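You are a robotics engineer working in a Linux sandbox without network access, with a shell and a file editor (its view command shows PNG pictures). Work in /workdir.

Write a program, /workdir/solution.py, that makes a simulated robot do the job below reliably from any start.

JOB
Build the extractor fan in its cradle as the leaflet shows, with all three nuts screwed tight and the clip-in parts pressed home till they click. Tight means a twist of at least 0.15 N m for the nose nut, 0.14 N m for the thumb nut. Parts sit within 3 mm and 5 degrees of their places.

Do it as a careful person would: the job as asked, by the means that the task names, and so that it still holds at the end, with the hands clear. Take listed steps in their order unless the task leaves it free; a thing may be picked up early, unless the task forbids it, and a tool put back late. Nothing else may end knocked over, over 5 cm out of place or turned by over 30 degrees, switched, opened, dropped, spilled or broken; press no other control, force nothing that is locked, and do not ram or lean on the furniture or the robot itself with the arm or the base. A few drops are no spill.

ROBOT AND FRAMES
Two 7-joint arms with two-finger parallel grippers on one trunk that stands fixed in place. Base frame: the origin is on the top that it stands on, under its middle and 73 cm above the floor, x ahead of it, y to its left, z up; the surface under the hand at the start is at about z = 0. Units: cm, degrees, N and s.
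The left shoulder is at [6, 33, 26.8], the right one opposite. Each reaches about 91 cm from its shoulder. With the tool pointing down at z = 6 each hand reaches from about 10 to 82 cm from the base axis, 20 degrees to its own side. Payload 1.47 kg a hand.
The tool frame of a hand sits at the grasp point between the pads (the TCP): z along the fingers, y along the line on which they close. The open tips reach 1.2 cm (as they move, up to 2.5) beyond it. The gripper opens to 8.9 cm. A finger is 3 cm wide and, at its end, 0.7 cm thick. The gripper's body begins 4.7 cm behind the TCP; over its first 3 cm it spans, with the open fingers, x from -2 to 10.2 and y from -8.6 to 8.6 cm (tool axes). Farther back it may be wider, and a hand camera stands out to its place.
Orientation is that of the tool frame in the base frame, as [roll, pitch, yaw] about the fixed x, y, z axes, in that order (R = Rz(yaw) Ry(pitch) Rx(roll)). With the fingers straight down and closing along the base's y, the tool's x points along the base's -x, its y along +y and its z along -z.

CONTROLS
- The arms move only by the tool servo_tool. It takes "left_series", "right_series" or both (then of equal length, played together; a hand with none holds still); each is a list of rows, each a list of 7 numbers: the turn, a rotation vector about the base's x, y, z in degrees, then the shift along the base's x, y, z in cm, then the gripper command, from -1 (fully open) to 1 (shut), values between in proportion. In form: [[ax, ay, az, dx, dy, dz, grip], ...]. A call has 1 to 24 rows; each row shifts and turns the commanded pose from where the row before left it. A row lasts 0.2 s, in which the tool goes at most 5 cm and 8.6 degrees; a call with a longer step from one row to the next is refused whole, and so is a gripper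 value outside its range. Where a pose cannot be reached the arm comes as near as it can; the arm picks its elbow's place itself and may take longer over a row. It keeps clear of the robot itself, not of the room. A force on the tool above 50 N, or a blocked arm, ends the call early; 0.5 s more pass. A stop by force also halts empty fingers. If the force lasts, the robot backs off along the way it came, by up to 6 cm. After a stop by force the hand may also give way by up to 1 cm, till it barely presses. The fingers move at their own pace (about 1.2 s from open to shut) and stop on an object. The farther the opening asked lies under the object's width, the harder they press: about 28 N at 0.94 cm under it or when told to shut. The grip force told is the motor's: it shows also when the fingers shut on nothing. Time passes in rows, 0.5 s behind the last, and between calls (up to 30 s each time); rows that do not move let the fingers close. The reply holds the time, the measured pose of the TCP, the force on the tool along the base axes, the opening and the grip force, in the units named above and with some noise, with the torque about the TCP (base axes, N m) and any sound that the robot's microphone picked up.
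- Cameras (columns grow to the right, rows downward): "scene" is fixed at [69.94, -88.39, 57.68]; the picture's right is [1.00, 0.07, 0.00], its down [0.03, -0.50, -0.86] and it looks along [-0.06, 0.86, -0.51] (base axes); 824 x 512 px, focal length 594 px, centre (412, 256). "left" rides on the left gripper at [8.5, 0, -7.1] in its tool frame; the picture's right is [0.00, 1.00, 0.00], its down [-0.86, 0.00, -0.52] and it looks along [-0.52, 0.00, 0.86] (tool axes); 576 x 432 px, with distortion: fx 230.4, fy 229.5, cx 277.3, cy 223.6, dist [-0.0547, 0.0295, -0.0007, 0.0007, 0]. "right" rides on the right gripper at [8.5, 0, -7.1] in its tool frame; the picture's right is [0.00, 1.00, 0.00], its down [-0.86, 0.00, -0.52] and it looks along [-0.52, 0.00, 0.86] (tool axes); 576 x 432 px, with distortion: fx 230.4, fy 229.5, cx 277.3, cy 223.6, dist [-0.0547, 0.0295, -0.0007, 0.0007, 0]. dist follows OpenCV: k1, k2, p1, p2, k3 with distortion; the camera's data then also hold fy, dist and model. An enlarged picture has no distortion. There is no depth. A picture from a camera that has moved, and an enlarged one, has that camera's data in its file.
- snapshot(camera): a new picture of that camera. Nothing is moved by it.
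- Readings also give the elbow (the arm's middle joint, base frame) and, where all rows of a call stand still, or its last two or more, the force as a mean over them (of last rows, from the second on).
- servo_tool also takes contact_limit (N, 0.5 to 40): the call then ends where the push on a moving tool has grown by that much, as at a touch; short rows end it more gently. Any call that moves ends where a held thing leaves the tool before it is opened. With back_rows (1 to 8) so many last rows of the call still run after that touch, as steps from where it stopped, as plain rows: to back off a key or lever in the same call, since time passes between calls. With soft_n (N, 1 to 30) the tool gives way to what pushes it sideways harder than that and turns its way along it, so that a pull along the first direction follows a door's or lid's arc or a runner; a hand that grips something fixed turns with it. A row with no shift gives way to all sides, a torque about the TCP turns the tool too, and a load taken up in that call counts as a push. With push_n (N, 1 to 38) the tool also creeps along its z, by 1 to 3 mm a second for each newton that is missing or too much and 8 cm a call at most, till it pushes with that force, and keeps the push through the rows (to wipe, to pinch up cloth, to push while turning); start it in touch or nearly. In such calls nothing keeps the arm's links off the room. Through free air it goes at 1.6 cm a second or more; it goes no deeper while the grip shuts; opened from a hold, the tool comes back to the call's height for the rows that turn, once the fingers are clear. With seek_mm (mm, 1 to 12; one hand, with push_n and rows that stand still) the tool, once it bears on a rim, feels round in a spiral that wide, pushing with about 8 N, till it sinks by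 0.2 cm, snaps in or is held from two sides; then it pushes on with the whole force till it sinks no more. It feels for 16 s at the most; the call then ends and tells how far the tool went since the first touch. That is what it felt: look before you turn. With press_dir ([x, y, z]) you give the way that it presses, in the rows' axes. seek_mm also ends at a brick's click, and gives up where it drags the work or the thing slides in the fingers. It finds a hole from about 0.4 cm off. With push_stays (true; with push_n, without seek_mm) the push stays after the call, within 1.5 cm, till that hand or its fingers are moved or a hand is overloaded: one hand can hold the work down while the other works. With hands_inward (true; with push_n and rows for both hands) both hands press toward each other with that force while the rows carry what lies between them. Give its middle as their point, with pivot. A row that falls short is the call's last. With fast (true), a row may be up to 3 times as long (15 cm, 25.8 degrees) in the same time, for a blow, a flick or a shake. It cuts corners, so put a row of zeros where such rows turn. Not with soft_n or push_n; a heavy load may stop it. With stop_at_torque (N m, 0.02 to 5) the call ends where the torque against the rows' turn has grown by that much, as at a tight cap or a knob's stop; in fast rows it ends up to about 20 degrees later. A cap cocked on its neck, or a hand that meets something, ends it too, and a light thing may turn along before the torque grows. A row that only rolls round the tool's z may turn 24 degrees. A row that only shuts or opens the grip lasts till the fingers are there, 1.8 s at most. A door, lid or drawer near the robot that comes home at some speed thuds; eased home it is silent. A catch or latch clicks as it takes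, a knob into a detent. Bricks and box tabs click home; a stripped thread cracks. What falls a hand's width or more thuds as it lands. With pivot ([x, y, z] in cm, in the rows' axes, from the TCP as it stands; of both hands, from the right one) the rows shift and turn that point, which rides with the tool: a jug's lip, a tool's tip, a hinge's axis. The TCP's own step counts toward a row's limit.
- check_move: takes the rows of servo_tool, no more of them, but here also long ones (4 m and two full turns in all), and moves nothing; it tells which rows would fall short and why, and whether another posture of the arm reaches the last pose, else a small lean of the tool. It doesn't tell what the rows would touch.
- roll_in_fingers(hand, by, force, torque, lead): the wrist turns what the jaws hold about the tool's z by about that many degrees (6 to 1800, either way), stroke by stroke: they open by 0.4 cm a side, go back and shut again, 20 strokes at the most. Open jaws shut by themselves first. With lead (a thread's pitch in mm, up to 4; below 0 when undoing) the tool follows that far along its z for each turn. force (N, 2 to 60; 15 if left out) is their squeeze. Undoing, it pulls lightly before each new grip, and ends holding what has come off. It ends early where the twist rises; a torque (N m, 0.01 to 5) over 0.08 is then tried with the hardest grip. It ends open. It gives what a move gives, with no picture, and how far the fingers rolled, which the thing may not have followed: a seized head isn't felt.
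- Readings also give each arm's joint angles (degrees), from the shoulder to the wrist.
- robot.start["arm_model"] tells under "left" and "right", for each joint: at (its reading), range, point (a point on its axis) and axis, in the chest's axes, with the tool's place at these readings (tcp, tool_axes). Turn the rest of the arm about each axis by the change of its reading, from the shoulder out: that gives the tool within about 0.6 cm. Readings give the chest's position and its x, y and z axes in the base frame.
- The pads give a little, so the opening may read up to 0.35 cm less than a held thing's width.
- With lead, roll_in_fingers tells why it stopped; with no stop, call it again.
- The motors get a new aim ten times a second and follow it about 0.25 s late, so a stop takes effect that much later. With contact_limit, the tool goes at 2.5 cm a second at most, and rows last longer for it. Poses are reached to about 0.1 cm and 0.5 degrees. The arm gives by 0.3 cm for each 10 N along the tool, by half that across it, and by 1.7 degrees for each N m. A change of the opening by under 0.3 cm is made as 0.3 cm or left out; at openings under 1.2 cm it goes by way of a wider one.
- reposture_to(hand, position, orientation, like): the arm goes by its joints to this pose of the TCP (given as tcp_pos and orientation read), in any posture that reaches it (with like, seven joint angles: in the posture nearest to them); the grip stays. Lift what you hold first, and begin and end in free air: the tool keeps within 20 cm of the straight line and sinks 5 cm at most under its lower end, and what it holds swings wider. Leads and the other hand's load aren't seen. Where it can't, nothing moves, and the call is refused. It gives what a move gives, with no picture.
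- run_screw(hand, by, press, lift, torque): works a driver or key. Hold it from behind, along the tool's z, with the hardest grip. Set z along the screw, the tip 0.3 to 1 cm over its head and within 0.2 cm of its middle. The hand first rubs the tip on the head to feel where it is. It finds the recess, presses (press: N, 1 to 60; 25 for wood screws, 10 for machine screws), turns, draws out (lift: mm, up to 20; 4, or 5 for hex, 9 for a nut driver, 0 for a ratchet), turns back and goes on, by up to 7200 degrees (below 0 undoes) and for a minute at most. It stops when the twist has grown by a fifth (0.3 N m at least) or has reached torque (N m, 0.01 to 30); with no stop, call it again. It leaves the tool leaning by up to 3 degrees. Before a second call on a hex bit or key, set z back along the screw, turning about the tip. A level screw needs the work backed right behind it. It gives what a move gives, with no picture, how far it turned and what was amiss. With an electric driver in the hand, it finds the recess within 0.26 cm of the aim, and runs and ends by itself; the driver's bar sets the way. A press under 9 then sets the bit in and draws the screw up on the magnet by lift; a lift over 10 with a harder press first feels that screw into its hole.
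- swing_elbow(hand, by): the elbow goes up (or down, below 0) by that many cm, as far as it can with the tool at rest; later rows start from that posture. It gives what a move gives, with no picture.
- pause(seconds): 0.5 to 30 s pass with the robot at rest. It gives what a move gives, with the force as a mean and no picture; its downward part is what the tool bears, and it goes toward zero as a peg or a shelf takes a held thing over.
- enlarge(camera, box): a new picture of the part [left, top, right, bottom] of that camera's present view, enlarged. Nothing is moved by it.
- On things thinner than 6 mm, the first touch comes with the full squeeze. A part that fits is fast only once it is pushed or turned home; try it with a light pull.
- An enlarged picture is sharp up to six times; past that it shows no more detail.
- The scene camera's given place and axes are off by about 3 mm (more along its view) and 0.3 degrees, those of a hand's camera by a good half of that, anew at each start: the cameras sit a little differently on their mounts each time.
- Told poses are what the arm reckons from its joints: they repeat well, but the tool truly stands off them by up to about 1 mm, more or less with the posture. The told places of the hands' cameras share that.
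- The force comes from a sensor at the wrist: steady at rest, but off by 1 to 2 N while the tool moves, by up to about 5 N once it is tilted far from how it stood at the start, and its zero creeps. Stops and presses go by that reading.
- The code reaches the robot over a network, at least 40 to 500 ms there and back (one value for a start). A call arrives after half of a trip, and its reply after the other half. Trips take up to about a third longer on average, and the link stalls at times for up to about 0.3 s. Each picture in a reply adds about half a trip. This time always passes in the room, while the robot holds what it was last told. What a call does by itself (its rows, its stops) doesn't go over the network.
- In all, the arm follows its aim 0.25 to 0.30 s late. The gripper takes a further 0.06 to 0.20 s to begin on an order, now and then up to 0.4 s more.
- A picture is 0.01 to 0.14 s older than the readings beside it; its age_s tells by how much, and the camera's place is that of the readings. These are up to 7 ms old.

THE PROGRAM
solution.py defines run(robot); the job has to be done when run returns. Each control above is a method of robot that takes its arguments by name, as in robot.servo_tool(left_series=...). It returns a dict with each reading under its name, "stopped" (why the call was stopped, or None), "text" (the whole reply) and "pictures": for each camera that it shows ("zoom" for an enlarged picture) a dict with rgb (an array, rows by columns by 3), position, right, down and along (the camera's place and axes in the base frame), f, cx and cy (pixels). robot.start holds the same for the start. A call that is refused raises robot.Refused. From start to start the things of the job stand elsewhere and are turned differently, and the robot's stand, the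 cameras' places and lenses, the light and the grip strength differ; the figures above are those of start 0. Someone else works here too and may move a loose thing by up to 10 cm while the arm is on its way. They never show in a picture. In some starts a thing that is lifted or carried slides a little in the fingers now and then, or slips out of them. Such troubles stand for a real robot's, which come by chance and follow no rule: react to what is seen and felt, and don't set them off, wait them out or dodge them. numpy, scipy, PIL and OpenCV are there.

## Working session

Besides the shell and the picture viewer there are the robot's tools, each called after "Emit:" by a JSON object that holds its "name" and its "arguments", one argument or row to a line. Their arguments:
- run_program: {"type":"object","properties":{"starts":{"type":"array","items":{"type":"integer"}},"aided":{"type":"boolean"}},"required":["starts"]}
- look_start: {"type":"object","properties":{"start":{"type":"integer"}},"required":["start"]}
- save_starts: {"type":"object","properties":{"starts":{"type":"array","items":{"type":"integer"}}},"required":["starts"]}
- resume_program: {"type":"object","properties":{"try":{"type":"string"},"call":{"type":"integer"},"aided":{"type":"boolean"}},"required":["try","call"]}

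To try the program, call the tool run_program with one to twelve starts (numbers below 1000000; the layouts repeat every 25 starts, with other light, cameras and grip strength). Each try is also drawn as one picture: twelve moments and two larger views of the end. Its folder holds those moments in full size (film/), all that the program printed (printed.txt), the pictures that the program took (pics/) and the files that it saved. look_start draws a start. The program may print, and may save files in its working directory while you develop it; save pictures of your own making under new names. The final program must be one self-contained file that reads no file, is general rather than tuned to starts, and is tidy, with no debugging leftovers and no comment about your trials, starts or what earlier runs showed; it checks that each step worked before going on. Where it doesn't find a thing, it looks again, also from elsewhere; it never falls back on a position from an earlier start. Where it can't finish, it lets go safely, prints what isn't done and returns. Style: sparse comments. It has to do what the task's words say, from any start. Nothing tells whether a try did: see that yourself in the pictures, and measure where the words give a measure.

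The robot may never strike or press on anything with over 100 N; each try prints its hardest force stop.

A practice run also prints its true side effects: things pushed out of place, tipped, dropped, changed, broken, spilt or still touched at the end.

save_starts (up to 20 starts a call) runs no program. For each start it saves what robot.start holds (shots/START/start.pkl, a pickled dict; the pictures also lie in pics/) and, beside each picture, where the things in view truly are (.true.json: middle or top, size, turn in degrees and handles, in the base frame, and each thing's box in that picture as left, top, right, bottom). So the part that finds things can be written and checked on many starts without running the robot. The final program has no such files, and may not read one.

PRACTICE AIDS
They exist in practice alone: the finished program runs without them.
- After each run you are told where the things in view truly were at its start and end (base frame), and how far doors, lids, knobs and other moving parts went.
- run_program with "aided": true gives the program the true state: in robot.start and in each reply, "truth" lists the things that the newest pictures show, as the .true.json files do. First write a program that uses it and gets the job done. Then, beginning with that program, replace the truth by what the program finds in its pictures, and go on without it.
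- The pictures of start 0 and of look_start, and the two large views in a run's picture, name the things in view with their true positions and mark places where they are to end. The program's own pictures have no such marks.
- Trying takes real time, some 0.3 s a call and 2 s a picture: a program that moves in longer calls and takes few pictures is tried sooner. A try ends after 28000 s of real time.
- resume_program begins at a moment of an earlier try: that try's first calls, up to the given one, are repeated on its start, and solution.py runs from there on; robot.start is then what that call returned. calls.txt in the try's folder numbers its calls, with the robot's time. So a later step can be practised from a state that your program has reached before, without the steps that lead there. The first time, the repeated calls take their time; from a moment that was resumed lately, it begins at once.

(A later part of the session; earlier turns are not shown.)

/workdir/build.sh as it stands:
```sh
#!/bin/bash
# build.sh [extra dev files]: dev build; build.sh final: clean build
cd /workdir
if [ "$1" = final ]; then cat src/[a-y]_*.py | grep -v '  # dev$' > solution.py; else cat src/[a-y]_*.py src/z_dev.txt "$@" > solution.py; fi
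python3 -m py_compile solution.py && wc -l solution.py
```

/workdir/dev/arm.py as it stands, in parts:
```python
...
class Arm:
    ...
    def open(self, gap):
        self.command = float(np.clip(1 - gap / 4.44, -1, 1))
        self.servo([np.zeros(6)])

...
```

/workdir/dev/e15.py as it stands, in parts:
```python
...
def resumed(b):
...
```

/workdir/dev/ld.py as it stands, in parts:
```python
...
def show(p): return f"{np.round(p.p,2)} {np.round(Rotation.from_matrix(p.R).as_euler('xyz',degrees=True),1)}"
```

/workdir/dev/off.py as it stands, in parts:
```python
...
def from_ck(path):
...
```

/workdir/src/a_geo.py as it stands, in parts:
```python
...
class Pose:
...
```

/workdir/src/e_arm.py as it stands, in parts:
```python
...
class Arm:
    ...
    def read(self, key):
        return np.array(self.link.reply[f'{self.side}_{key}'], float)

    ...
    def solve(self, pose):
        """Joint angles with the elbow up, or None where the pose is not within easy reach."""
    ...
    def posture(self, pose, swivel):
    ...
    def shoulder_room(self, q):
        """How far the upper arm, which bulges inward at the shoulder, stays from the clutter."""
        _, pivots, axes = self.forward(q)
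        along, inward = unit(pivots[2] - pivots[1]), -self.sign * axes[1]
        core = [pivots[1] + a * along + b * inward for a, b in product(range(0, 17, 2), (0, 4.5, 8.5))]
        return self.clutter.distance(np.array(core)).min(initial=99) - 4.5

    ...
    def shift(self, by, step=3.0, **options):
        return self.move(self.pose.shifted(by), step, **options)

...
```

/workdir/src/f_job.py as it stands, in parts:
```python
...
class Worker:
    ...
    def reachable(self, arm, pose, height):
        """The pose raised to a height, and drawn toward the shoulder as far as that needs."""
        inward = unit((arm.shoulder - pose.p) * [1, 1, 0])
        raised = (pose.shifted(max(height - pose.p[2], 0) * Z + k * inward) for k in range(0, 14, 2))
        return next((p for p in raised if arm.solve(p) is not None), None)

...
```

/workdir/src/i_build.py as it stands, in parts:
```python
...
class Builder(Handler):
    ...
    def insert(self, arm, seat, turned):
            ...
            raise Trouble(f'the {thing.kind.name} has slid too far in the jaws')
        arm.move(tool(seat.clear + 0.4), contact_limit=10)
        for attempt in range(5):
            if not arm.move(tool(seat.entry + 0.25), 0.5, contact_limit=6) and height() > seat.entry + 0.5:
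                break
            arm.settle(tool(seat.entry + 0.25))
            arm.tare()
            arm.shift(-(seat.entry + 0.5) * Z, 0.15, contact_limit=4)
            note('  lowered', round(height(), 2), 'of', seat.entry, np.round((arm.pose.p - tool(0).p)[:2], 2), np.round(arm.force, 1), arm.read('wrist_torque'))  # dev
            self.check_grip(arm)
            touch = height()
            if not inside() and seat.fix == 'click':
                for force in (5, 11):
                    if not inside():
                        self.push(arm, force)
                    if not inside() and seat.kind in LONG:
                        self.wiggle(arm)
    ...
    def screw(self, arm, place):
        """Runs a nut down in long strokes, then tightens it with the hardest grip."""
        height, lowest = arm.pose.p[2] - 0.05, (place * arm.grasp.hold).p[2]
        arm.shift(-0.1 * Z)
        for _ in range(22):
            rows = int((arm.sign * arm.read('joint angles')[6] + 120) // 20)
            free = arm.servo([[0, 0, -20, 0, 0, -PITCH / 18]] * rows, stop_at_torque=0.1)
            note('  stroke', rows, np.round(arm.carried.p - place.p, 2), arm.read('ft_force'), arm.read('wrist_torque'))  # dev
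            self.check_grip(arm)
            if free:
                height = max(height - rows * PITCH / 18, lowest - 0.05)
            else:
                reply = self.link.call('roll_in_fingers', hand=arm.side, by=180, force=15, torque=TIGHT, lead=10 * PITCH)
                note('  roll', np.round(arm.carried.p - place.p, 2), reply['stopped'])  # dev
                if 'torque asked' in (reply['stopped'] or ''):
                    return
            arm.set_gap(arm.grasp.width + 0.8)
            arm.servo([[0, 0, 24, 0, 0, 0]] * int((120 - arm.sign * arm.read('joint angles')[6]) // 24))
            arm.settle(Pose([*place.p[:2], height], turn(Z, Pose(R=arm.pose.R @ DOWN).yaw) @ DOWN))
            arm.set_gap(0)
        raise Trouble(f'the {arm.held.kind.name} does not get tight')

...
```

```bash
cd /workdir && sed -n '405,422p' runs/032_start14/calls.txt | cut -c1-400; grep -n "step 5" -A30 runs/032_start14/log.txt | cut -c1-200; ls runs | tail -8; cat src/d_bench.py
```

```text
405 685.9 s enlarge
406 688.6 s servo_tool
407 690.6 s servo_tool
408 692.1 s servo_tool
409 694.5 s servo_tool
410 695.9 s servo_tool
411 698.9 s reposture_to
412 700.2 s servo_tool
413 701.1 s servo_tool
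414 702.6 s servo_tool
415 703.6 s servo_tool
416 705.2 s servo_tool
417 706.1 s servo_tool
418 707.6 s servo_tool
419 708.6 s servo_tool
420 711.2 s reposture_to
421 712.1 s servo_tool
422 713.7 s servo_tool
149:== step 5 capacitor call 383 t=646
150-  confirm capacitor 0.85 1 [ 34.96 -32.27   0.66] [53.6 -0.7 79.9] [-0.09  0.03 -0.06]
151-  top -1
152-t=655 capacitor right slack 0.6 lean 0 -> [51.  14.7  2.1] [90.  -0.  79.7]
153-  confirm capacitor 0.34 1 [ 36.98 -32.44   2.11] [ 128.3    0.7 -100.2] [ 0.04  0.21 -0.03]
154-TROUBLE the capacitor is not where it was
155-found terminal block  0.89 [ 42.65 -38.56   2.  ] [90.  -0.  34.4]
156-found capacitor  0.81 [ 35.02 -32.13   0.72] [56.3  0.1 90.7]
157-  confirm capacitor 0.79 1 [ 34.94 -32.13   0.71] [56.7  0.1 90.5] [-0.08  0.01 -0.01]
158-  top -1
159-t=678 capacitor right slack 0.6 lean 0 -> [51.99  8.46  2.1 ] [90.  -0.  90.5]
160-  confirm capacitor 0.87 1 [ 37.03 -32.1    1.86] [123.8  -0.1 -89.3] [-0.    0.   -0.23]
161-  top 1
162-  took capacitor right 1.79 1.8
163-    stopped: servo_tool stopped in row 2 (right hand): the force on the tool passed its limit at 56 N (the readings are from after the stop); the commande
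164-TROUBLE the right arm was stopped on its way
165-    stopped: servo_tool stopped in row 4 (right hand): the force on the tool passed its limit at 82 N (the readings are from after the stop); the commande
166-TROUBLE the right arm was stopped on its way
167-    stopped: servo_tool stopped in row 4 (right hand): the force on the tool passed its limit at 60 N (the readings are from after the stop); the commande
168-TROUBLE the right arm was stopped on its way
169-    stopped: servo_tool stopped in row 4 (right hand): the force on the tool passed its limit at 82 N (the readings are from after the stop); the commande
170-TROUBLE the right arm was stopped on its way
171-    stopped: reposture_to stopped (right hand): the force on the tool passed its limit at 69 N (the readings are from after the stop); the commanded pose is
172-TROUBLE the right arm was stopped on its way
032_start19
032_start20
032_start21
032_start22
032_start23
032_start24
033_start14
034_start14


# ---------------------------------------------------------------- what lies where

class Thing:
    def __init__(self, kind):
        self.kind, self.pose, self.last_seen = kind, None, None
        self.loose, self.top_known, self.views = True, False, []

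    @property
    def body(self):
        return self.kind.body.at(self.pose)

    @property
    def middle(self):
        return self.pose(self.kind.middle)

    @property
    def flat(self):
        up = np.abs(self.pose.R[2])
        return up.max() > 0.997 or self.kind.round and up[2] < 0.07

    def forget(self):
        self.last_seen = self.middle if self.pose else self.last_seen
        self.pose, self.top_known, self.views = None, False, []


def centred(kind, middle, R):
    return Pose(middle - R @ kind.middle, R)


def flipped(kind, pose):
    return centred(kind, pose(kind.middle), pose.R @ turn(Y, 180))


def nearest(views, point):
    return sorted((view for view in views if view.shows(point)), key=lambda view: length(view.cam.p - point))[:3]


class Bench:
    CELL = 0.25
    MAP = np.stack(np.meshgrid(np.arange(16, 80, CELL), np.arange(-64, 50, CELL), 0.0, indexing='ij'), -1)[:, :, 0]

    def __init__(self):
        self.housing, self.mat = Thing(HOUSING), Thing(MAT)
        self.things = [Thing(kind) for kind in KIT]
        self.clutter = Blocks()

    def bodies(self, *without):
        known = [t.body for t in [self.housing] + self.things if t.pose and t not in without]
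        return sum(known, CRADLE.at(self.housing.pose) if self.housing.pose else Blocks())

    def base(self, seat):
        return next((t for t in self.things if t.kind is seat.base), self.housing)

    def around(self, thing, pose):
        others = self.bodies(thing)
        return others[others.distance(pose(thing.kind.middle)) < thing.kind.radius + 12]

    def obstacles(self, *without):
        table = Blocks.spanning((-50, 150, -150, 150, -50, self.mat.pose.p[2] - MAT_HEIGHT))
        return self.bodies(*without) + self.clutter + self.mat.body + table

    def off_mat(self, points):
        """How far points lie beyond the mat's edges, along its x and y; below 0 within."""
        return np.abs(self.mat.pose.local(points))[..., :2] - MAT.body.half[0, :2]

    def ground(self, points, margin=0.0):
        return self.mat.pose.p[2] - MAT_HEIGHT * (self.off_mat(points).max(-1) > margin)

    def lowered(self, kind, pose):
        points = kind.shape.underside(pose)
        return pose.shifted((self.ground(points) - points[:, 2]).max() * Z)

    def levelled(self, kind, pose, lean=20):
        """The nearest pose that lies flat on the mat or the table, if this one nearly does."""
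        up, middle = pose.R[2], pose(kind.middle)
        face = np.round(up / np.abs(up).max() * 0.51) if kind.spin or abs(up[2]) > 0.7 else unit(up * [1, 1, 0])
        flat = centred(kind, middle, turn(unit(np.cross(pose.R @ face, Z)), angle(up, face)) @ pose.R)
        drop = self.ground(middle, 0.3) - kind.shape.underside(flat)[:, 2].min()
        return flat.shifted(drop * Z) if abs(drop) < 0.6 and angle(up, face) < lean else None

    def refit(self, thing, pose, views, reaches=(0.5, 0.3, 0.2, 0.12, 0.08)):
        """Fits a loose thing, as lying flat where the pictures allow that."""
        kind, others, lying = thing.kind, self.around(thing, pose), belief([1, 1, 0.03], [0.1, 0.1, 20])
        if kind in LONG and abs(pose.R[2, 1]) < 0.5:
            pose, _ = best(fit(kind.shape, pose.shifted(k * pose.R[:, 1]), views, (0.5, 0.3, 0.15), lying, others)
                           for k in (0, -0.9, 0.9, -1.8, 1.8))
        free, match = fit(kind.shape, pose, views, reaches, belief([1, 1, 0.3], [10, 10, 20]), others)
        flat, flat_match = best(fit(kind.shape, flat, views, reaches, lying, others)
                                for flat in (self.levelled(kind, pose), self.levelled(kind, free)) if flat)
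        if flat:
            propped = (np.abs(self.off_mat(flat(kind.middle)).max()) < kind.radius
                       or kind.body.at(flat).clearance(others) < 0.1)
            if flat_match > (0.92 if propped else 0.75) * match:
                return flat, flat_match
        return free, match

    def tone_map(self, tone, views, height, known):
        points = self.MAP + np.asarray(height)[..., None] * Z
        total, count = np.zeros((2,) + points.shape[:2], np.float32)
        for view in views:
            seen = view.unexplained(points, known)
            if seen.any():
                part = np.ix_(seen.any(1), seen.any(0))
                total[part] += view.tone(tone, points[part]) * seen[part]
                count += seen
        return (total + 0.003) / (count + 0.01)

    def outlines(self, tones, body, yaws, margin=3):
        """How well the body's outline from above, at the best of these turns, fits a patch at each place of the map."""
        n = int(length(body.corners[:, :2]).max() / self.CELL) + margin + 2
        grid = np.stack(np.meshgrid(*[np.arange(-n, n + 1) * self.CELL] * 2, -20.0, indexing='ij'), -1)[:, :, 0]
        scores = []
        for yaw in yaws:
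            inside = body.around(yaw).hide(1e5 * Z, grid).astype(np.float32)
            ring = cv2.dilate(inside, np.ones((2 * margin + 1,) * 2)) - inside
            scores.append(cv2.filter2D(tones, -1, inside / inside.sum() - ring / ring.sum()))
        return np.max(scores, 0), yaws[np.argmax(scores, 0)]

    def candidates(self, kind, tone, rest, views, known, floor, most):
        """Places and turns at which the kind, lying so on the floor, fits a patch of the tone."""
        body = kind.body.at(centred(kind, 0 * Z, rest))
        rise = -body.corners[:, 2].min()
        level = floor + rise + (body[:1].corners[:, 2].max() if kind.radius > 6.2 else 0.3 * min(rise, 1.5))
        tones = self.tone_map(tone, views, level, known) * (floor > -1)
        period = (kind.spin or 1) if abs(rest[2, 2]) > 0.5 else 180 if kind in MARKED + LONG else 360
        yaws = np.arange(0, period, np.clip(40 / kind.radius, 5, 22.5))
        score, yaw = self.outlines(tones, body, yaws)
        for _ in range(most):
            i = np.unravel_index(score.argmax(), score.shape)
            if score[i] < 0.15:
                return
            yield self.MAP[i] + (floor + rise + 0 * score)[i] * Z, yaw[i], yaws
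            score[length(self.MAP - self.MAP[i]) < min(kind.radius, 2.5)] = 0

    def find_clutter(self, views):
        """The leaflet, a board that leans back from the front of its foot, and the cloth beside it."""
        table, known = self.mat.pose.p[2] - MAT_HEIGHT, self.bodies()
        near = self.mat.pose.local(self.MAP)[..., 0] < -MAT.body.half[0, 0] - 0.5
        foot = Blocks.spanning((-6, 0, -21, 21, 0, 1))
        score, yaw = self.outlines(self.tone_map('grey', views, table, known) * near, foot, np.arange(-16, 17.0), 4)
        i = np.unravel_index(score.argmax(), score.shape)
        board = Blocks.spanning((-1, 0, -21.3, 21.3, 0, 30.3), (-10, 0, -21.3, 21.3, 0, 20))
        self.clutter = board.at(Pose(self.MAP[i] + table * Z, turn(Z, yaw[i])) * Pose([-0.3, 0, 0.4], turn(Y, -30)))
        cloth = ((self.tone_map('yellow', views, table + 1, known) > 0.45) & near).astype(np.uint8)
        cloth = cv2.morphologyEx(cv2.morphologyEx(cloth, cv2.MORPH_CLOSE, np.ones((3, 3))), cv2.MORPH_OPEN, np.ones((13, 13)))
        x, y, _ = self.MAP[cloth > 0].T
        for row in np.unique(x // 2):
            band = y[x // 2 == row]
            self.clutter += Blocks.spanning((2 * row, 2 * row + 2, band.min(), band.max(), table, table + 4.5))

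    def find_housing(self, views):
        results = []
        for middle, yaw, _ in self.candidates(HOUSING, 'white', UPRIGHT, views, Blocks(), PLATE_HEIGHT - 5.8, 4):
            for back in (0, 180):
                pose = slide(HOUSING.shape, centred(HOUSING, middle, turn(Z, yaw + back)), views, 2.5)
                results.append(fit(HOUSING.shape, pose, views, (0.8, 0.6, 0.4, 0.3), belief([2, 2, 0.05], [0.3, 0.3, 5])))
        return best(results)

    def guesses(self, kind, rest, middle, yaw, yaws):
        """Poses to start a fit from: flat, and leaning where the mat's edge is near or the fan lies under it."""
        if kind.radius > 8 or kind is SLAT:
            yaws = [yaw, yaw + 90][:1 + (kind is FRAME)]
        poses = [centred(kind, middle, turn(Z, a) @ rest) for a in yaws]
        beyond = self.off_mat(middle)
        if middle[2] > PLATE_HEIGHT:
            leans = (10, -10) if kind.radius > 6 else (25, -25)
            poses += [centred(kind, middle, turn(Z, a) @ turn(axis, lean) @ rest) for a, axis, lean in product(yaws, (X, Y), leans)]
        elif -1 < beyond.max() < kind.radius:
            side = beyond.argmax()
            out = self.mat.pose.R[:, side] * np.sign(self.mat.pose.local(middle)[side])
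            for pose in list(poses):
                own = [way for way in np.r_[pose.R.T, -pose.R.T] if 0.6 < way @ out < 0.97 and 0 < kind.spin]
                poses += [self.lowered(kind, centred(kind, middle, turn(np.cross(Z, way), lean) @ pose.R))
                          for way in [out] + own for lean in ((12,) if kind.spin % 90 or kind.radius > 6 else (15, 30, 45))]
        return poses

    def likeliest(self, thing, poses, views, reach):
        kind, others = thing.kind, self.around(thing, poses[0])
        poses = [slide(kind.shape, pose, views, reach, others) for pose in poses]
        for reaches, keep in (((0.4, 0.3), 6), ((0.3, 0.2), 2)):
            fits = [fit(kind.shape, pose, views, reaches, belief([1, 1, 0.2], [5, 5, 15]), others) for pose in poses]
            poses = [pose for pose, _ in sorted(fits, key=lambda f: -f[1])[:keep]]
        return best(self.refit(thing, pose, views, (0.3, 0.2, 0.15, 0.1)) for pose in poses)

    def credible(self, thing, pose, views):
        """From 0 to 1: whether the thing shows its own colour at this pose, and stands clear of the others."""
        kind, others = thing.kind, self.around(thing, pose)
        points = pose(np.concatenate([handle.mid + 0.55 * handle.half * CORNERS for handle, _ in kind.handles]))
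        tone = kind.tone + ' chrome' * (kind in (MOTOR, FRAME, *LONG))
        tones = np.concatenate([view.tone(tone, points)[view.shows(points, others)] for view in views] + [[0]])
        solid = self.bodies(thing, *[t for t in self.things if t.kind is IMPELLER])
        return min(1, 0.25 + 1.3 * tones.mean()) * (solid.distance(points).min() > 0)

    def sightings(self, thing, views, on_fan):
        """Where the thing may lie: (rest, middle, likeliest yaw, all yaws)."""
        kind, tone = thing.kind, thing.kind.tone
        floors, known = [self.ground(self.MAP)], self.bodies(thing) + self.clutter[:1]
        if on_fan:
            over = (np.abs(self.housing.pose.local(self.MAP)[..., :2] + [2.5, 0]) < [13, 11]).all(-1)
            tall = any(t.kind in (COVER, FRAME) and not t.loose for t in self.things)
            floors = [np.where(over, PLATE_HEIGHT + rise, -9) for rise in (4.3, 0.1)[not tall:]]
            known = sum((t.body for t in self.things if t.pose and t.kind is kind), Blocks())
            tone = 'dull' if kind in (SLAT, THUMB_NUT) else tone
        for floor, rest in product(floors, kind.rests):
            yield from ((rest, *place) for place in self.candidates(kind, tone, rest, views, known, floor, 3))

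    def search(self, thing, views, on_fan=False):
        """The pose in which the pictures show this thing best, with a score from 0 to 1."""
        kind, results = thing.kind, []
        for rest, middle, yaw, yaws in self.sightings(thing, views, on_fan):
            near = nearest(views, middle)
            pose, match = self.likeliest(thing, self.guesses(kind, rest, middle, yaw, yaws), near, min(kind.radius / 2, 2))
            while 0.4 < match < 0.78:
                shaken = [centred(kind, pose(kind.middle), turn(axis, 12) @ pose.R) for axis in np.r_[EYE, -EYE]]
                other, better = self.likeliest(thing, shaken, near, 0.6)
                if better < match + 0.02:
                    break
                pose, match = other, better
            results.append((pose, match * self.credible(thing, pose, near) * (1 if rest is kind.rests[0] or kind is SLAT else 0.88)))
            note('   ', kind.name, round(match, 2), round(results[-1][1], 2), show(pose), level=2)  # dev
            if results[-1][1] > 0.8:
                break
        return best(results)
```

```bash
cd /workdir && cat > dev/x2.txt <<'EOF'
def run(robot):
    b = resumed(robot); arm = b.arms[1]
    def rep(tag=''):
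        print(tag, arm.read('joint angles'), show(arm.pose), arm.read('elbow'), arm.read('ft_force'), arm.read('wrist_torque'), b.link.reply['stopped'])
    rep('start')
    arm.command = 1.0
    for k in range(12):
        ok = arm.shift(-0.75 * Z, contact_limit=8)
        rep(k)
        if not ok: break
    robot.snapshot(camera='scene'); robot.snapshot(camera='right')
EOF
./build.sh dev/x2.txt
```

```text
1875 solution.py
```

Emit:
{"name": "resume_program", "arguments": {
  "try": "032_start14",
  "call": 411,
  "aided": true
}}

```text
start 14: the program ran to its end; ended at 715 s after 15 calls; force stops 0; side effects: xf capacitor is still touched; picture: runs/035_start14/film.png
truly, at the start (base frame, cm): fan motor middle [54.8, 8.0, 4.9], turned 90.0 degrees; impeller middle [43.8, 11.5, 2.6], turned 90.0 degrees; front frame middle [47.3, -29.5, 3.4], turned 90.0 degrees; motor hood middle [52.9, 15.8, 2.2], turned -179.0 degrees; nose nut middle [70.5, -8.7, 1.5], turned 18.0 degrees; terminal block middle [43.2, -40.7, 2.0], turned 35.0 degrees; capacitor middle [36.1, -32.5, 1.4], turned -176.0 degrees; timer module middle [59.7, -40.9, 1.8], turned 66.0 degrees; wiring cover middle [68.0, -29.1, 3.0], turned -109.0 degrees; pilot lens middle [51.0, -44.0, 2.0], turned -123.0 degrees; thumb nut middle [60.2, 12.7, 2.1], turned -43.0 degrees; thumb nut middle [63.3, 17.2, 2.1], turned 90.0 degrees; grille slat middle [62.3, 27.5, 2.0], turned 90.0 degrees; grille slat middle [57.8, 27.5, 2.0], turned 90.0 degrees; grille slat middle [53.3, 27.5, 2.0], turned 90.0 degrees; grille slat middle [48.8, 27.5, 2.0], turned 90.0 degrees
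truly, at the end (base frame, cm): impeller middle [55.2, -7.6, 6.9], turned 19.0 degrees; front frame middle [47.3, -29.5, 3.4], turned 90.0 degrees; nose nut middle [55.3, -7.5, 9.2], turned -33.0 degrees; terminal block middle [43.3, -40.7, 2.0], turned 35.0 degrees; capacitor middle [53.4, 8.5, 4.9], turned -74.0 degrees; timer module middle [44.7, -3.1, 8.5], turned -91.0 degrees; wiring cover middle [68.0, -29.1, 3.0], turned -109.0 degrees; pilot lens middle [51.0, -44.0, 2.0], turned -123.0 degrees; thumb nut middle [60.2, 12.7, 2.1], turned -43.0 degrees; thumb nut middle [63.3, 17.2, 2.1], turned 90.0 degrees; grille slat middle [62.3, 27.5, 2.0], turned 90.0 degrees; grille slat middle [57.8, 27.5, 2.0], turned 90.0 degrees; grille slat middle [53.3, 27.5, 2.0], turned 90.0 degrees; grille slat middle [48.8, 27.5, 2.0], turned 90.0 degrees; grille slat middle [44.3, 27.5, 2.0], turned 90.0 degrees; fan housing middle [52.8, -7.5, 7.0], turned 90.0 degrees
start [ 44.7  21.3   2.1 108.7 -45.8  34.5 -98.9] [52.49  8.49 16.06] [ 180.    33.1 -179.6] [ 16.9  -21.9   52.18] [-0.7 -0.6  0.8] [0.06 0.   0.05] None
0 [ 44.9  22.1   1.8 108.8 -46.6  33.8 -97.9] [52.49  8.51 15.28] [-179.9   33.1 -179.5] [ 17.1  -21.71  52.  ] [-0.6 -0.6  1. ] [0.07 0.03 0.05] None
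1 [ 45.   22.9   1.5 109.  -47.4  33.1 -96.9] [52.49  8.48 14.48] [-179.9   33.1 -179.6] [ 17.4  -21.39  51.78] [-0.5 -0.4  1. ] [0.04 0.04 0.03] None
2 [ 45.2  23.6   1.2 109.1 -48.3  32.3 -95.9] [52.5   8.53 13.75] [ 180.    33.1 -179.5] [ 17.6  -21.21  51.51] [-0.5 -0.4  1. ] [0.04 0.05 0.03] None
3 [ 45.4  24.2   0.8 109.3 -49.2  31.6 -94.9] [52.43  8.45 13.04] [ 180.    33.1 -179.6] [ 17.8  -21.01  51.4 ] [-0.7 -0.5  1. ] [0.05 0.02 0.04] None
4 [ 45.5  25.1   0.5 109.4 -50.   30.9 -94. ] [52.51  8.39 12.25] [-179.9   33.1 -179.5] [ 17.99 -20.71  51.11] [-0.9 -0.6  0.7] [ 0.07 -0.02  0.05] None
5 [ 45.7  25.9   0.2 109.4 -50.9  30.2 -92.9] [52.46  8.44 11.54] [ 180.    33.1 -179.6] [ 18.19 -20.5   50.92] [-0.5 -0.7  1.4] [0.08 0.08 0.05] None
6 [ 45.9  26.8  -0.2 109.3 -51.8  29.5 -91.9] [52.51  8.44 10.73] [-179.9   33.1 -179.6] [ 18.51 -20.19  50.58] [-0.6 -0.3  0.8] [0.04 0.02 0.03] None
7 [ 46.1  27.5  -0.6 109.3 -52.6  28.9 -90.9] [52.51  8.44 10.05] [ 180.    33.1 -179.6] [ 18.7  -19.89  50.39] [-0.7 -0.1  1. ] [0.01 0.01 0.  ] None
8 [ 46.3  28.4  -1.  109.2 -53.4  28.3 -89.9] [52.51  8.43  9.3 ] [ 180.    33.1 -179.6] [ 18.9 -19.6  50.1] [-0.5 -0.2  1.1] [0.01 0.05 0.01] None
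9 [ 46.6  29.4  -1.4 109.1 -54.4  27.6 -88.8] [52.51  8.45  8.52] [-179.9   33.1 -179.5] [ 19.09 -19.29  49.8 ] [-0.4 -0.2  0.9] [0.02 0.05 0.02] None
10 [ 46.9  30.3  -1.8 108.9 -55.2  26.9 -87.6] [52.5   8.47  7.73] [ 180.    33.1 -179.6] [ 19.28 -19.    49.52] [-0.7 -0.5  1.1] [0.06 0.03 0.05] None
11 [ 47.1  31.1  -2.2 108.8 -56.1  26.4 -86.6] [52.49  8.43  7.03] [ 180.    33.1 -179.6] [ 19.51 -18.81  49.18] [-0.5 -0.4  0.9] [0.04 0.04 0.03] None
```

```bash
cd /workdir && ls runs/032_start14 | grep -v '^k[0-9]' | head -40; cat > dev/x2.txt <<'EOF'
def run(robot):
    b = resumed(robot); arm = b.arms[1]
    def rep(tag=''):
        print(tag, arm.read('joint angles'), show(arm.pose), arm.read('elbow'), arm.read('ft_force'), arm.read('wrist_torque'), b.link.reply['stopped'])
    rep('start')
    print(robot.start['text'])
    arm.command = 1.0
    for k in (3.8, 5):
        ok = arm.shift(-k * Z)
        rep(k)
        if not ok: break
    robot.snapshot(camera='scene'); robot.snapshot(camera='right')
EOF
./build.sh dev/x2.txt
```

```text
calls.txt
ck00.pkl
ck01.pkl
ck02.pkl
ck03.pkl
ck04.pkl
ck05.pkl
film
film.png
log.txt
pics
printed.txt
solution.py
1876 solution.py
```

Emit:
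{"name": "resume_program", "arguments": {
  "try": "032_start14",
  "call": 411,
  "aided": true
}}

```text
start 14: the program ran to its end; ended at 704 s after 5 calls; force stops 0; side effects: xf capacitor is still touched; picture: runs/036_start14/film.png
truly, at the start (base frame, cm): fan motor middle [54.8, 8.0, 4.9], turned 90.0 degrees; impeller middle [43.8, 11.5, 2.6], turned 90.0 degrees; front frame middle [47.3, -29.5, 3.4], turned 90.0 degrees; motor hood middle [52.9, 15.8, 2.2], turned -179.0 degrees; nose nut middle [70.5, -8.7, 1.5], turned 18.0 degrees; terminal block middle [43.2, -40.7, 2.0], turned 35.0 degrees; capacitor middle [36.1, -32.5, 1.4], turned -176.0 degrees; timer module middle [59.7, -40.9, 1.8], turned 66.0 degrees; wiring cover middle [68.0, -29.1, 3.0], turned -109.0 degrees; pilot lens middle [51.0, -44.0, 2.0], turned -123.0 degrees; thumb nut middle [60.2, 12.7, 2.1], turned -43.0 degrees; thumb nut middle [63.3, 17.2, 2.1], turned 90.0 degrees; grille slat middle [62.3, 27.5, 2.0], turned 90.0 degrees; grille slat middle [57.8, 27.5, 2.0], turned 90.0 degrees; grille slat middle [53.3, 27.5, 2.0], turned 90.0 degrees; grille slat middle [48.8, 27.5, 2.0], turned 90.0 degrees
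truly, at the end (base frame, cm): impeller middle [55.2, -7.6, 6.9], turned 19.0 degrees; front frame middle [47.3, -29.5, 3.4], turned 90.0 degrees; nose nut middle [55.3, -7.5, 9.2], turned -33.0 degrees; terminal block middle [43.3, -40.7, 2.0], turned 35.0 degrees; capacitor middle [53.4, 8.5, 4.9], turned -63.0 degrees; timer module middle [44.7, -3.1, 8.5], turned -91.0 degrees; wiring cover middle [68.0, -29.1, 3.0], turned -109.0 degrees; pilot lens middle [51.0, -44.0, 2.0], turned -123.0 degrees; thumb nut middle [60.2, 12.7, 2.1], turned -43.0 degrees; thumb nut middle [63.3, 17.2, 2.1], turned 90.0 degrees; grille slat middle [62.3, 27.5, 2.0], turned 90.0 degrees; grille slat middle [57.8, 27.5, 2.0], turned 90.0 degrees; grille slat middle [53.3, 27.5, 2.0], turned 90.0 degrees; grille slat middle [48.8, 27.5, 2.0], turned 90.0 degrees; grille slat middle [44.3, 27.5, 2.0], turned 90.0 degrees; fan housing middle [52.8, -7.5, 7.0], turned 90.0 degrees
start [ 44.7  21.3   2.1 108.7 -45.8  34.5 -98.9] [52.49  8.49 16.06] [ 180.    33.1 -179.6] [ 16.9  -21.9   52.18] [-0.7 -0.6  0.8] [0.07 0.   0.05] None
time_s: 700.1
left_tcp_pos: [33.94, 49.95, 34.04]
left_orientation: [179.8, 0.1, -50.0]
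left_ft_force: [0.0, 0.1, -0.4]
left_wrist_torque: [-0.02, 0.01, -0.01]
left_finger_gap: 3.25
left_grasp_force: 0.0
left_joint angles: [-31.0, -29.2, -0.1, 125.7, -0.1, 83.7, -81.1]
left_elbow: [-2.32, 28.0, 54.89]
right_tcp_pos: [52.52, 8.57, 16.03]
right_orientation: [-179.8, 33.3, -179.3]
right_ft_force: [-1.1, -0.7, 1.2]
right_wrist_torque: [0.08, -0.03, 0.06]
right_finger_gap: 1.77
right_grasp_force: 28.0
right_joint angles: [44.9, 21.3, 2.0, 108.9, -46.3, 34.4, -98.6]
right_elbow: [16.9, -21.9, 52.18]
chest position: [-0.0, -0.01, 26.81]
chest axes: [[1.0, 0.0001, 0.0], [-0.0001, 1.0, 0.0], [0.0, 0.0, 1.0]]
3.8 [ 45.6  25.2   0.5 109.3 -50.1  30.9 -93.8] [52.48  8.47 12.21] [ 180.    33.1 -179.5] [ 18.   -20.71  51.1 ] [-0.7 -0.5  1. ] [0.06 0.01 0.04] None
5 [ 47.1  30.9  -2.1 108.9 -56.   26.5 -86.8] [52.45  8.48  7.21] [-180.    33.2 -179.5] [ 19.39 -18.81  49.31] [-0.9 -0.1  0.9] [ 0.   -0.02  0.  ] None
```

```bash
cd /workdir && cat dev/off.py; ./build.sh; cat > /tmp/a.py <<'EOF'
exec(open('/workdir/dev/off.py').read())
b = from_ck('032_start14/ck05.pkl')
arm = b.arms[1]
R = Rotation.from_euler('xyz',[180,33.1,-179.6],degrees=True).as_matrix()
for z in np.arange(3,18,1.0):
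    p = Pose([52.5,8.5,z],R)
    qs=[arm.posture(p,s) for s in (0,-15,-30)]
    r = b.reachable(arm,p,z)
    print(z, arm.solve(p), [None if q is None else round(arm.shoulder_room(q),2) for q in qs], r and r.p)
EOF
python3 /tmp/a.py; sed -n '163,175p' runs/032_start14/log.txt; ls runs/032_start14/pics | tail -5
```

```text
import os; os.makedirs('/tmp/w',exist_ok=True); os.chdir('/tmp/w')
exec(open('/workdir/solution.py').read())
def from_ck(path):
    state=pickle.load(open('/workdir/runs/'+path,'rb'))
    class Fake: start=state['start']
    b=_Builder(Fake())
    b.bench.housing.pose = Pose(*state['housing']); b.bench.mat.pose = b.bench.housing.pose * MAT_UNDER_HOUSING
    b.bench.clutter = Blocks(*state['clutter'])
    for t, (p, loose, top) in zip(b.bench.things, state['things']): t.pose, t.loose, t.top_known = p and Pose(*p), loose, top
    for a, (o, s, c) in zip(b.arms, state['arms']): a.offset, a.skew, a.command = o, Pose(*s), c
    if path<'026':
        c=b.bench.clutter[:1]; R=c.axes[0].T; foot=c.mid[0]-R@[-3.8,0,16.5]; P=Pose(foot,R@turn(Y,38))
        board = Blocks.spanning((-1, 0, -21.3, 21.3, 0, 30.3), (-10, 0, -21.3, 21.3, 0, 20))
        b.bench.clutter=board.at(P*Pose([-0.3, 0, 0.4], turn(Y, -30)))+b.bench.clutter[1:]
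    for a in b.arms: a.mind(b.bench.clutter)
    b.planner = Planner(b.bench, b.arms); b.todo = SEATS[state['n']:]
    return b
def rpy(p,e): return Pose(p,Rotation.from_euler('xyz',e,degrees=True).as_matrix())
def thing_of(b,kind): return next(t for t in b.bench.things if t.kind is kind and t.loose)
def pic(run,n,b=None,arm=None):
    import json; from PIL import Image
    d=json.load(open(f'/workdir/runs/{run}/pics/{n:03d}_zoom.json')); d['rgb']=np.array(Image.open(f'/workdir/runs/{run}/pics/{n:03d}_zoom.png').convert('RGB'))
    return d
1864 solution.py
3.0 [ 44.72  36.32   0.   107.04 -63.95  25.12 -79.08] [np.float64(5.64), np.float64(5.79), None] [52.5  8.5  3. ]
4.0 [ 44.84  34.99   0.   107.54 -62.36  25.56 -80.73] [np.float64(5.78), np.float64(5.93), None] [52.5  8.5  4. ]
5.0 [ 44.97  33.61   0.   108.07 -60.91  26.02 -82.23] [np.float64(5.92), np.float64(6.06), None] [52.5  8.5  5. ]
6.0 [ 45.1   32.4    0.   108.38 -59.2   26.56 -84.03] [np.float64(6.05), np.float64(6.19), np.float64(6.36)] [52.5  8.5  6. ]
7.0 [ 45.23  31.15   0.   108.72 -57.64  27.11 -85.66] [np.float64(6.18), np.float64(6.31), np.float64(6.48)] [52.5  8.5  7. ]
8.0 [ 45.37  29.92   0.   109.   -56.1   27.71 -87.28] [np.float64(6.31), np.float64(6.44), np.float64(6.56)] [52.5  8.5  8. ]
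9.0 [ 45.52  28.72   0.   109.21 -54.58  28.34 -88.88] [np.float64(6.43), np.float64(6.54), np.float64(6.64)] [52.5  8.5  9. ]
10.0 [ 45.67  27.53   0.   109.42 -53.07  28.98 -90.47] [np.float64(6.54), np.float64(6.62), np.float64(6.71)] [52.5  8.5 10. ]
11.0 [ 45.82  26.4    0.   109.51 -51.62  29.71 -92.  ] [np.float64(6.62), np.float64(6.7), np.float64(6.78)] [52.5  8.5 11. ]
12.0 [ 45.98  25.3    0.   109.53 -50.21  30.48 -93.51] [np.float64(6.7), np.float64(6.77), np.float64(6.85)] [52.5  8.5 12. ]
13.0 [ 46.13  24.23   0.   109.49 -48.82  31.28 -95.  ] [np.float64(6.77), np.float64(6.84), np.float64(6.92)] [52.5  8.5 13. ]
14.0 [ 46.29  23.2    0.   109.4  -47.48  32.13 -96.45] [np.float64(6.84), np.float64(6.91), np.float64(6.99)] [52.5  8.5 14. ]
15.0 [ 46.45  22.2    0.   109.24 -46.19  33.   -97.86] [np.float64(6.91), np.float64(6.98), np.float64(7.05)] [52.5  8.5 15. ]
16.0 [ 46.6   21.23   0.   109.03 -44.94  33.91 -99.24] [np.float64(6.98), np.float64(7.04), np.float64(7.11)] [52.5  8.5 16. ]
17.0 [  46.76   20.31    0.    108.75  -43.73   34.86 -100.57] [np.float64(7.05), np.float64(7.11), np.float64(7.17)] [52.5  8.5 17. ]
    stopped: servo_tool stopped in row 2 (right hand): the force on the tool passed its limit at 56 N (the readings are from after the stop); the commande
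TROUBLE the right arm was stopped on its way
    stopped: servo_tool stopped in row 4 (right hand): the force on the tool passed its limit at 82 N (the readings are from after the stop); the commande
TROUBLE the right arm was stopped on its way
    stopped: servo_tool stopped in row 4 (right hand): the force on the tool passed its limit at 60 N (the readings are from after the stop); the commande
TROUBLE the right arm was stopped on its way
    stopped: servo_tool stopped in row 4 (right hand): the force on the tool passed its limit at 82 N (the readings are from after the stop); the commande
TROUBLE the right arm was stopped on its way
    stopped: reposture_to stopped (right hand): the force on the tool passed its limit at 69 N (the readings are from after the stop); the commanded pose is
TROUBLE the right arm was stopped on its way
444_zoom.png
447_zoom.json
447_zoom.png
452_zoom.json
452_zoom.png
```

```bash
cd /workdir && cat > dev/x2.txt <<'EOF'
def run(robot):
    print(robot.start['text'])
    robot.snapshot(camera='scene'); robot.snapshot(camera='right')
EOF
./build.sh dev/x2.txt
```

```text
1867 solution.py
```

Emit:
{"name": "resume_program", "arguments": {
  "try": "032_start14",
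  "call": 412,
  "aided": true
}}

```text
start 14: the program ran to its end; ended at 702 s after 2 calls; force stops 0; side effects: xf capacitor is still touched; picture: runs/037_start14/film.png
truly, at the start (base frame, cm): fan motor middle [54.8, 8.0, 4.9], turned 90.0 degrees; impeller middle [43.8, 11.5, 2.6], turned 90.0 degrees; front frame middle [47.3, -29.5, 3.4], turned 90.0 degrees; motor hood middle [52.9, 15.8, 2.2], turned -179.0 degrees; nose nut middle [70.5, -8.7, 1.5], turned 18.0 degrees; terminal block middle [43.2, -40.7, 2.0], turned 35.0 degrees; capacitor middle [36.1, -32.5, 1.4], turned -176.0 degrees; timer module middle [59.7, -40.9, 1.8], turned 66.0 degrees; wiring cover middle [68.0, -29.1, 3.0], turned -109.0 degrees; pilot lens middle [51.0, -44.0, 2.0], turned -123.0 degrees; thumb nut middle [60.2, 12.7, 2.1], turned -43.0 degrees; thumb nut middle [63.3, 17.2, 2.1], turned 90.0 degrees; grille slat middle [62.3, 27.5, 2.0], turned 90.0 degrees; grille slat middle [57.8, 27.5, 2.0], turned 90.0 degrees; grille slat middle [53.3, 27.5, 2.0], turned 90.0 degrees; grille slat middle [48.8, 27.5, 2.0], turned 90.0 degrees
truly, at the end (base frame, cm): impeller middle [55.2, -7.6, 6.9], turned 19.0 degrees; front frame middle [47.3, -29.5, 3.4], turned 90.0 degrees; motor hood middle [55.3, -7.5, 4.3], turned -90.0 degrees; nose nut middle [55.3, -7.5, 9.2], turned -33.0 degrees; terminal block middle [43.3, -40.7, 2.0], turned 35.0 degrees; capacitor middle [53.2, 8.6, 9.9], turned -73.0 degrees; timer module middle [44.7, -3.1, 8.5], turned -91.0 degrees; wiring cover middle [68.0, -29.1, 3.0], turned -109.0 degrees; pilot lens middle [51.0, -44.0, 2.0], turned -123.0 degrees; thumb nut middle [60.2, 12.7, 2.1], turned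 -43.0 degrees; thumb nut middle [63.3, 17.2, 2.1], turned 90.0 degrees; grille slat middle [62.3, 27.5, 2.0], turned 90.0 degrees; grille slat middle [57.8, 27.5, 2.0], turned 90.0 degrees; grille slat middle [53.3, 27.5, 2.0], turned 90.0 degrees; grille slat middle [48.8, 27.5, 2.0], turned 90.0 degrees; grille slat middle [44.3, 27.5, 2.0], turned 90.0 degrees
time_s: 701.3
left_tcp_pos: [33.94, 49.94, 34.05]
left_orientation: [179.8, 0.1, -50.0]
left_ft_force: [0.0, 0.1, -0.3]
left_wrist_torque: [-0.02, 0.01, 0.0]
left_finger_gap: 3.25
left_grasp_force: 0.0
left_joint angles: [-31.0, -29.2, -0.1, 125.7, -0.1, 83.7, -81.1]
left_elbow: [-2.32, 28.0, 54.89]
right_tcp_pos: [52.41, 8.59, 12.02]
right_orientation: [179.5, 32.8, -179.8]
right_ft_force: [-0.1, -0.5, 0.9]
right_wrist_torque: [0.05, 0.08, 0.05]
right_finger_gap: 1.77
right_grasp_force: 28.0
right_joint angles: [45.4, 25.2, 0.5, 109.7, -50.0, 30.2, -93.6]
right_elbow: [18.0, -20.7, 51.08]
right joints allow a turn about the tool's z of: [340.0, -80.0]
chest position: [-0.0, -0.01, 26.81]
chest axes: [[1.0, 0.0, 0.0], [0.0, 1.0, 0.0], [0.0, 0.0, 1.0]]
```

```bash
cd /workdir; ls runs/032_start14/film; tail -50 runs/032_start14/calls.txt | tr '\n' ';'; cat runs/032_start14/printed.txt; sed -n '172,200p' runs/032_start14/log.txt | cut -c1-250
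```

```text
00_0s.png
01_27s.png
02_61s.png
03_109s.png
04_138s.png
05_174s.png
06_231s.png
07_291s.png
08_361s.png
09_448s.png
10_585s.png
11_719s.png
375 634.7 s servo_tool;376 637.0 s servo_tool;377 638.5 s servo_tool;378 640.0 s servo_tool;379 641.6 s servo_tool;380 643.5 s servo_tool;381 644.4 s servo_tool;382 646.0 s servo_tool;383 646.2 s enlarge;384 648.5 s reposture_to;385 648.7 s enlarge;386 651.5 s reposture_to;387 654.7 s reposture_to;388 654.9 s enlarge;389 657.1 s servo_tool;390 660.5 s reposture_to;391 663.1 s reposture_to;392 663.3 s enlarge;393 665.2 s reposture_to;394 665.4 s enlarge;395 667.4 s reposture_to;396 667.6 s enlarge;397 670.9 s reposture_to;398 671.1 s enlarge;399 674.1 s reposture_to;400 678.2 s reposture_to;401 678.5 s enlarge;402 680.2 s servo_tool;403 683.2 s reposture_to;404 685.6 s reposture_to;405 685.9 s enlarge;406 688.6 s servo_tool;407 690.6 s servo_tool;408 692.1 s servo_tool;409 694.5 s servo_tool;410 695.9 s servo_tool;411 698.9 s reposture_to;412 700.2 s servo_tool;413 701.1 s servo_tool;414 702.6 s servo_tool;415 703.6 s servo_tool;416 705.2 s servo_tool;417 706.1 s servo_tool;418 707.6 s servo_tool;419 708.6 s servo_tool;420 711.2 s reposture_to;421 712.1 s servo_tool;422 713.7 s servo_tool;423 715.5 s servo_tool;424 718.6 s reposture_to;Stopped: the right arm was stopped on its way. Not fitted: capacitor, terminal block, wiring cover, front frame, thumb nut, thumb nut, pilot lens, slat, slat, slat, slat, slat
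TROUBLE the right arm was stopped on its way
```

Emit:
{"name": "resume_program", "arguments": {
  "try": "032_start14",
  "call": 413,
  "aided": true
}}

```text
start 14: the program ran to its end; ended at 703 s after 2 calls; force stops 0; side effects: xf capacitor is still touched; picture: runs/038_start14/film.png
truly, at the start (base frame, cm): fan motor middle [54.8, 8.0, 4.9], turned 90.0 degrees; impeller middle [43.8, 11.5, 2.6], turned 90.0 degrees; front frame middle [47.3, -29.5, 3.4], turned 90.0 degrees; motor hood middle [52.9, 15.8, 2.2], turned -179.0 degrees; nose nut middle [70.5, -8.7, 1.5], turned 18.0 degrees; terminal block middle [43.2, -40.7, 2.0], turned 35.0 degrees; capacitor middle [36.1, -32.5, 1.4], turned -176.0 degrees; timer module middle [59.7, -40.9, 1.8], turned 66.0 degrees; wiring cover middle [68.0, -29.1, 3.0], turned -109.0 degrees; pilot lens middle [51.0, -44.0, 2.0], turned -123.0 degrees; thumb nut middle [60.2, 12.7, 2.1], turned -43.0 degrees; thumb nut middle [63.3, 17.2, 2.1], turned 90.0 degrees; grille slat middle [62.3, 27.5, 2.0], turned 90.0 degrees; grille slat middle [57.8, 27.5, 2.0], turned 90.0 degrees; grille slat middle [53.3, 27.5, 2.0], turned 90.0 degrees; grille slat middle [48.8, 27.5, 2.0], turned 90.0 degrees
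truly, at the end (base frame, cm): impeller middle [55.2, -7.6, 6.9], turned 19.0 degrees; front frame middle [47.3, -29.5, 3.4], turned 90.0 degrees; motor hood middle [55.3, -7.5, 4.3], turned -90.0 degrees; nose nut middle [55.3, -7.5, 9.2], turned -33.0 degrees; terminal block middle [43.3, -40.7, 2.0], turned 35.0 degrees; capacitor middle [53.2, 8.6, 9.9], turned -73.0 degrees; timer module middle [44.7, -3.1, 8.5], turned -91.0 degrees; wiring cover middle [68.0, -29.1, 3.0], turned -109.0 degrees; pilot lens middle [51.0, -44.0, 2.0], turned -123.0 degrees; thumb nut middle [60.2, 12.7, 2.1], turned -43.0 degrees; thumb nut middle [63.3, 17.2, 2.1], turned 90.0 degrees; grille slat middle [62.3, 27.5, 2.0], turned 90.0 degrees; grille slat middle [57.8, 27.5, 2.0], turned 90.0 degrees; grille slat middle [53.3, 27.5, 2.0], turned 90.0 degrees; grille slat middle [48.8, 27.5, 2.0], turned 90.0 degrees; grille slat middle [44.3, 27.5, 2.0], turned 90.0 degrees
time_s: 702.2
left_tcp_pos: [33.95, 49.94, 34.04]
left_orientation: [179.8, 0.1, -50.0]
left_ft_force: [-0.1, 0.2, -0.3]
left_mean force: [-0.04, 0.15, -0.29]
left_wrist_torque: [-0.03, 0.0, -0.01]
left_finger_gap: 3.25
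left_grasp_force: 0.1
left_joint angles: [-31.0, -29.2, -0.1, 125.7, -0.1, 83.7, -81.1]
left_elbow: [-2.3, 28.01, 54.9]
right_tcp_pos: [52.42, 8.56, 12.08]
right_orientation: [179.5, 32.8, -179.9]
right_ft_force: [-0.5, -0.6, 0.9]
right_mean force: [-0.48, -0.57, 0.87]
right_wrist_torque: [0.06, 0.03, 0.04]
right_finger_gap: 1.77
right_grasp_force: 27.8
right_joint angles: [45.4, 25.1, 0.6, 109.7, -49.9, 30.3, -93.7]
right_elbow: [18.0, -20.67, 51.1]
right joints allow a turn about the tool's z of: [340.0, -80.0]
chest position: [-0.0, -0.01, 26.81]
chest axes: [[1.0, 0.0, 0.0], [0.0, 1.0, 0.0], [0.0, 0.0, 1.0]]
```

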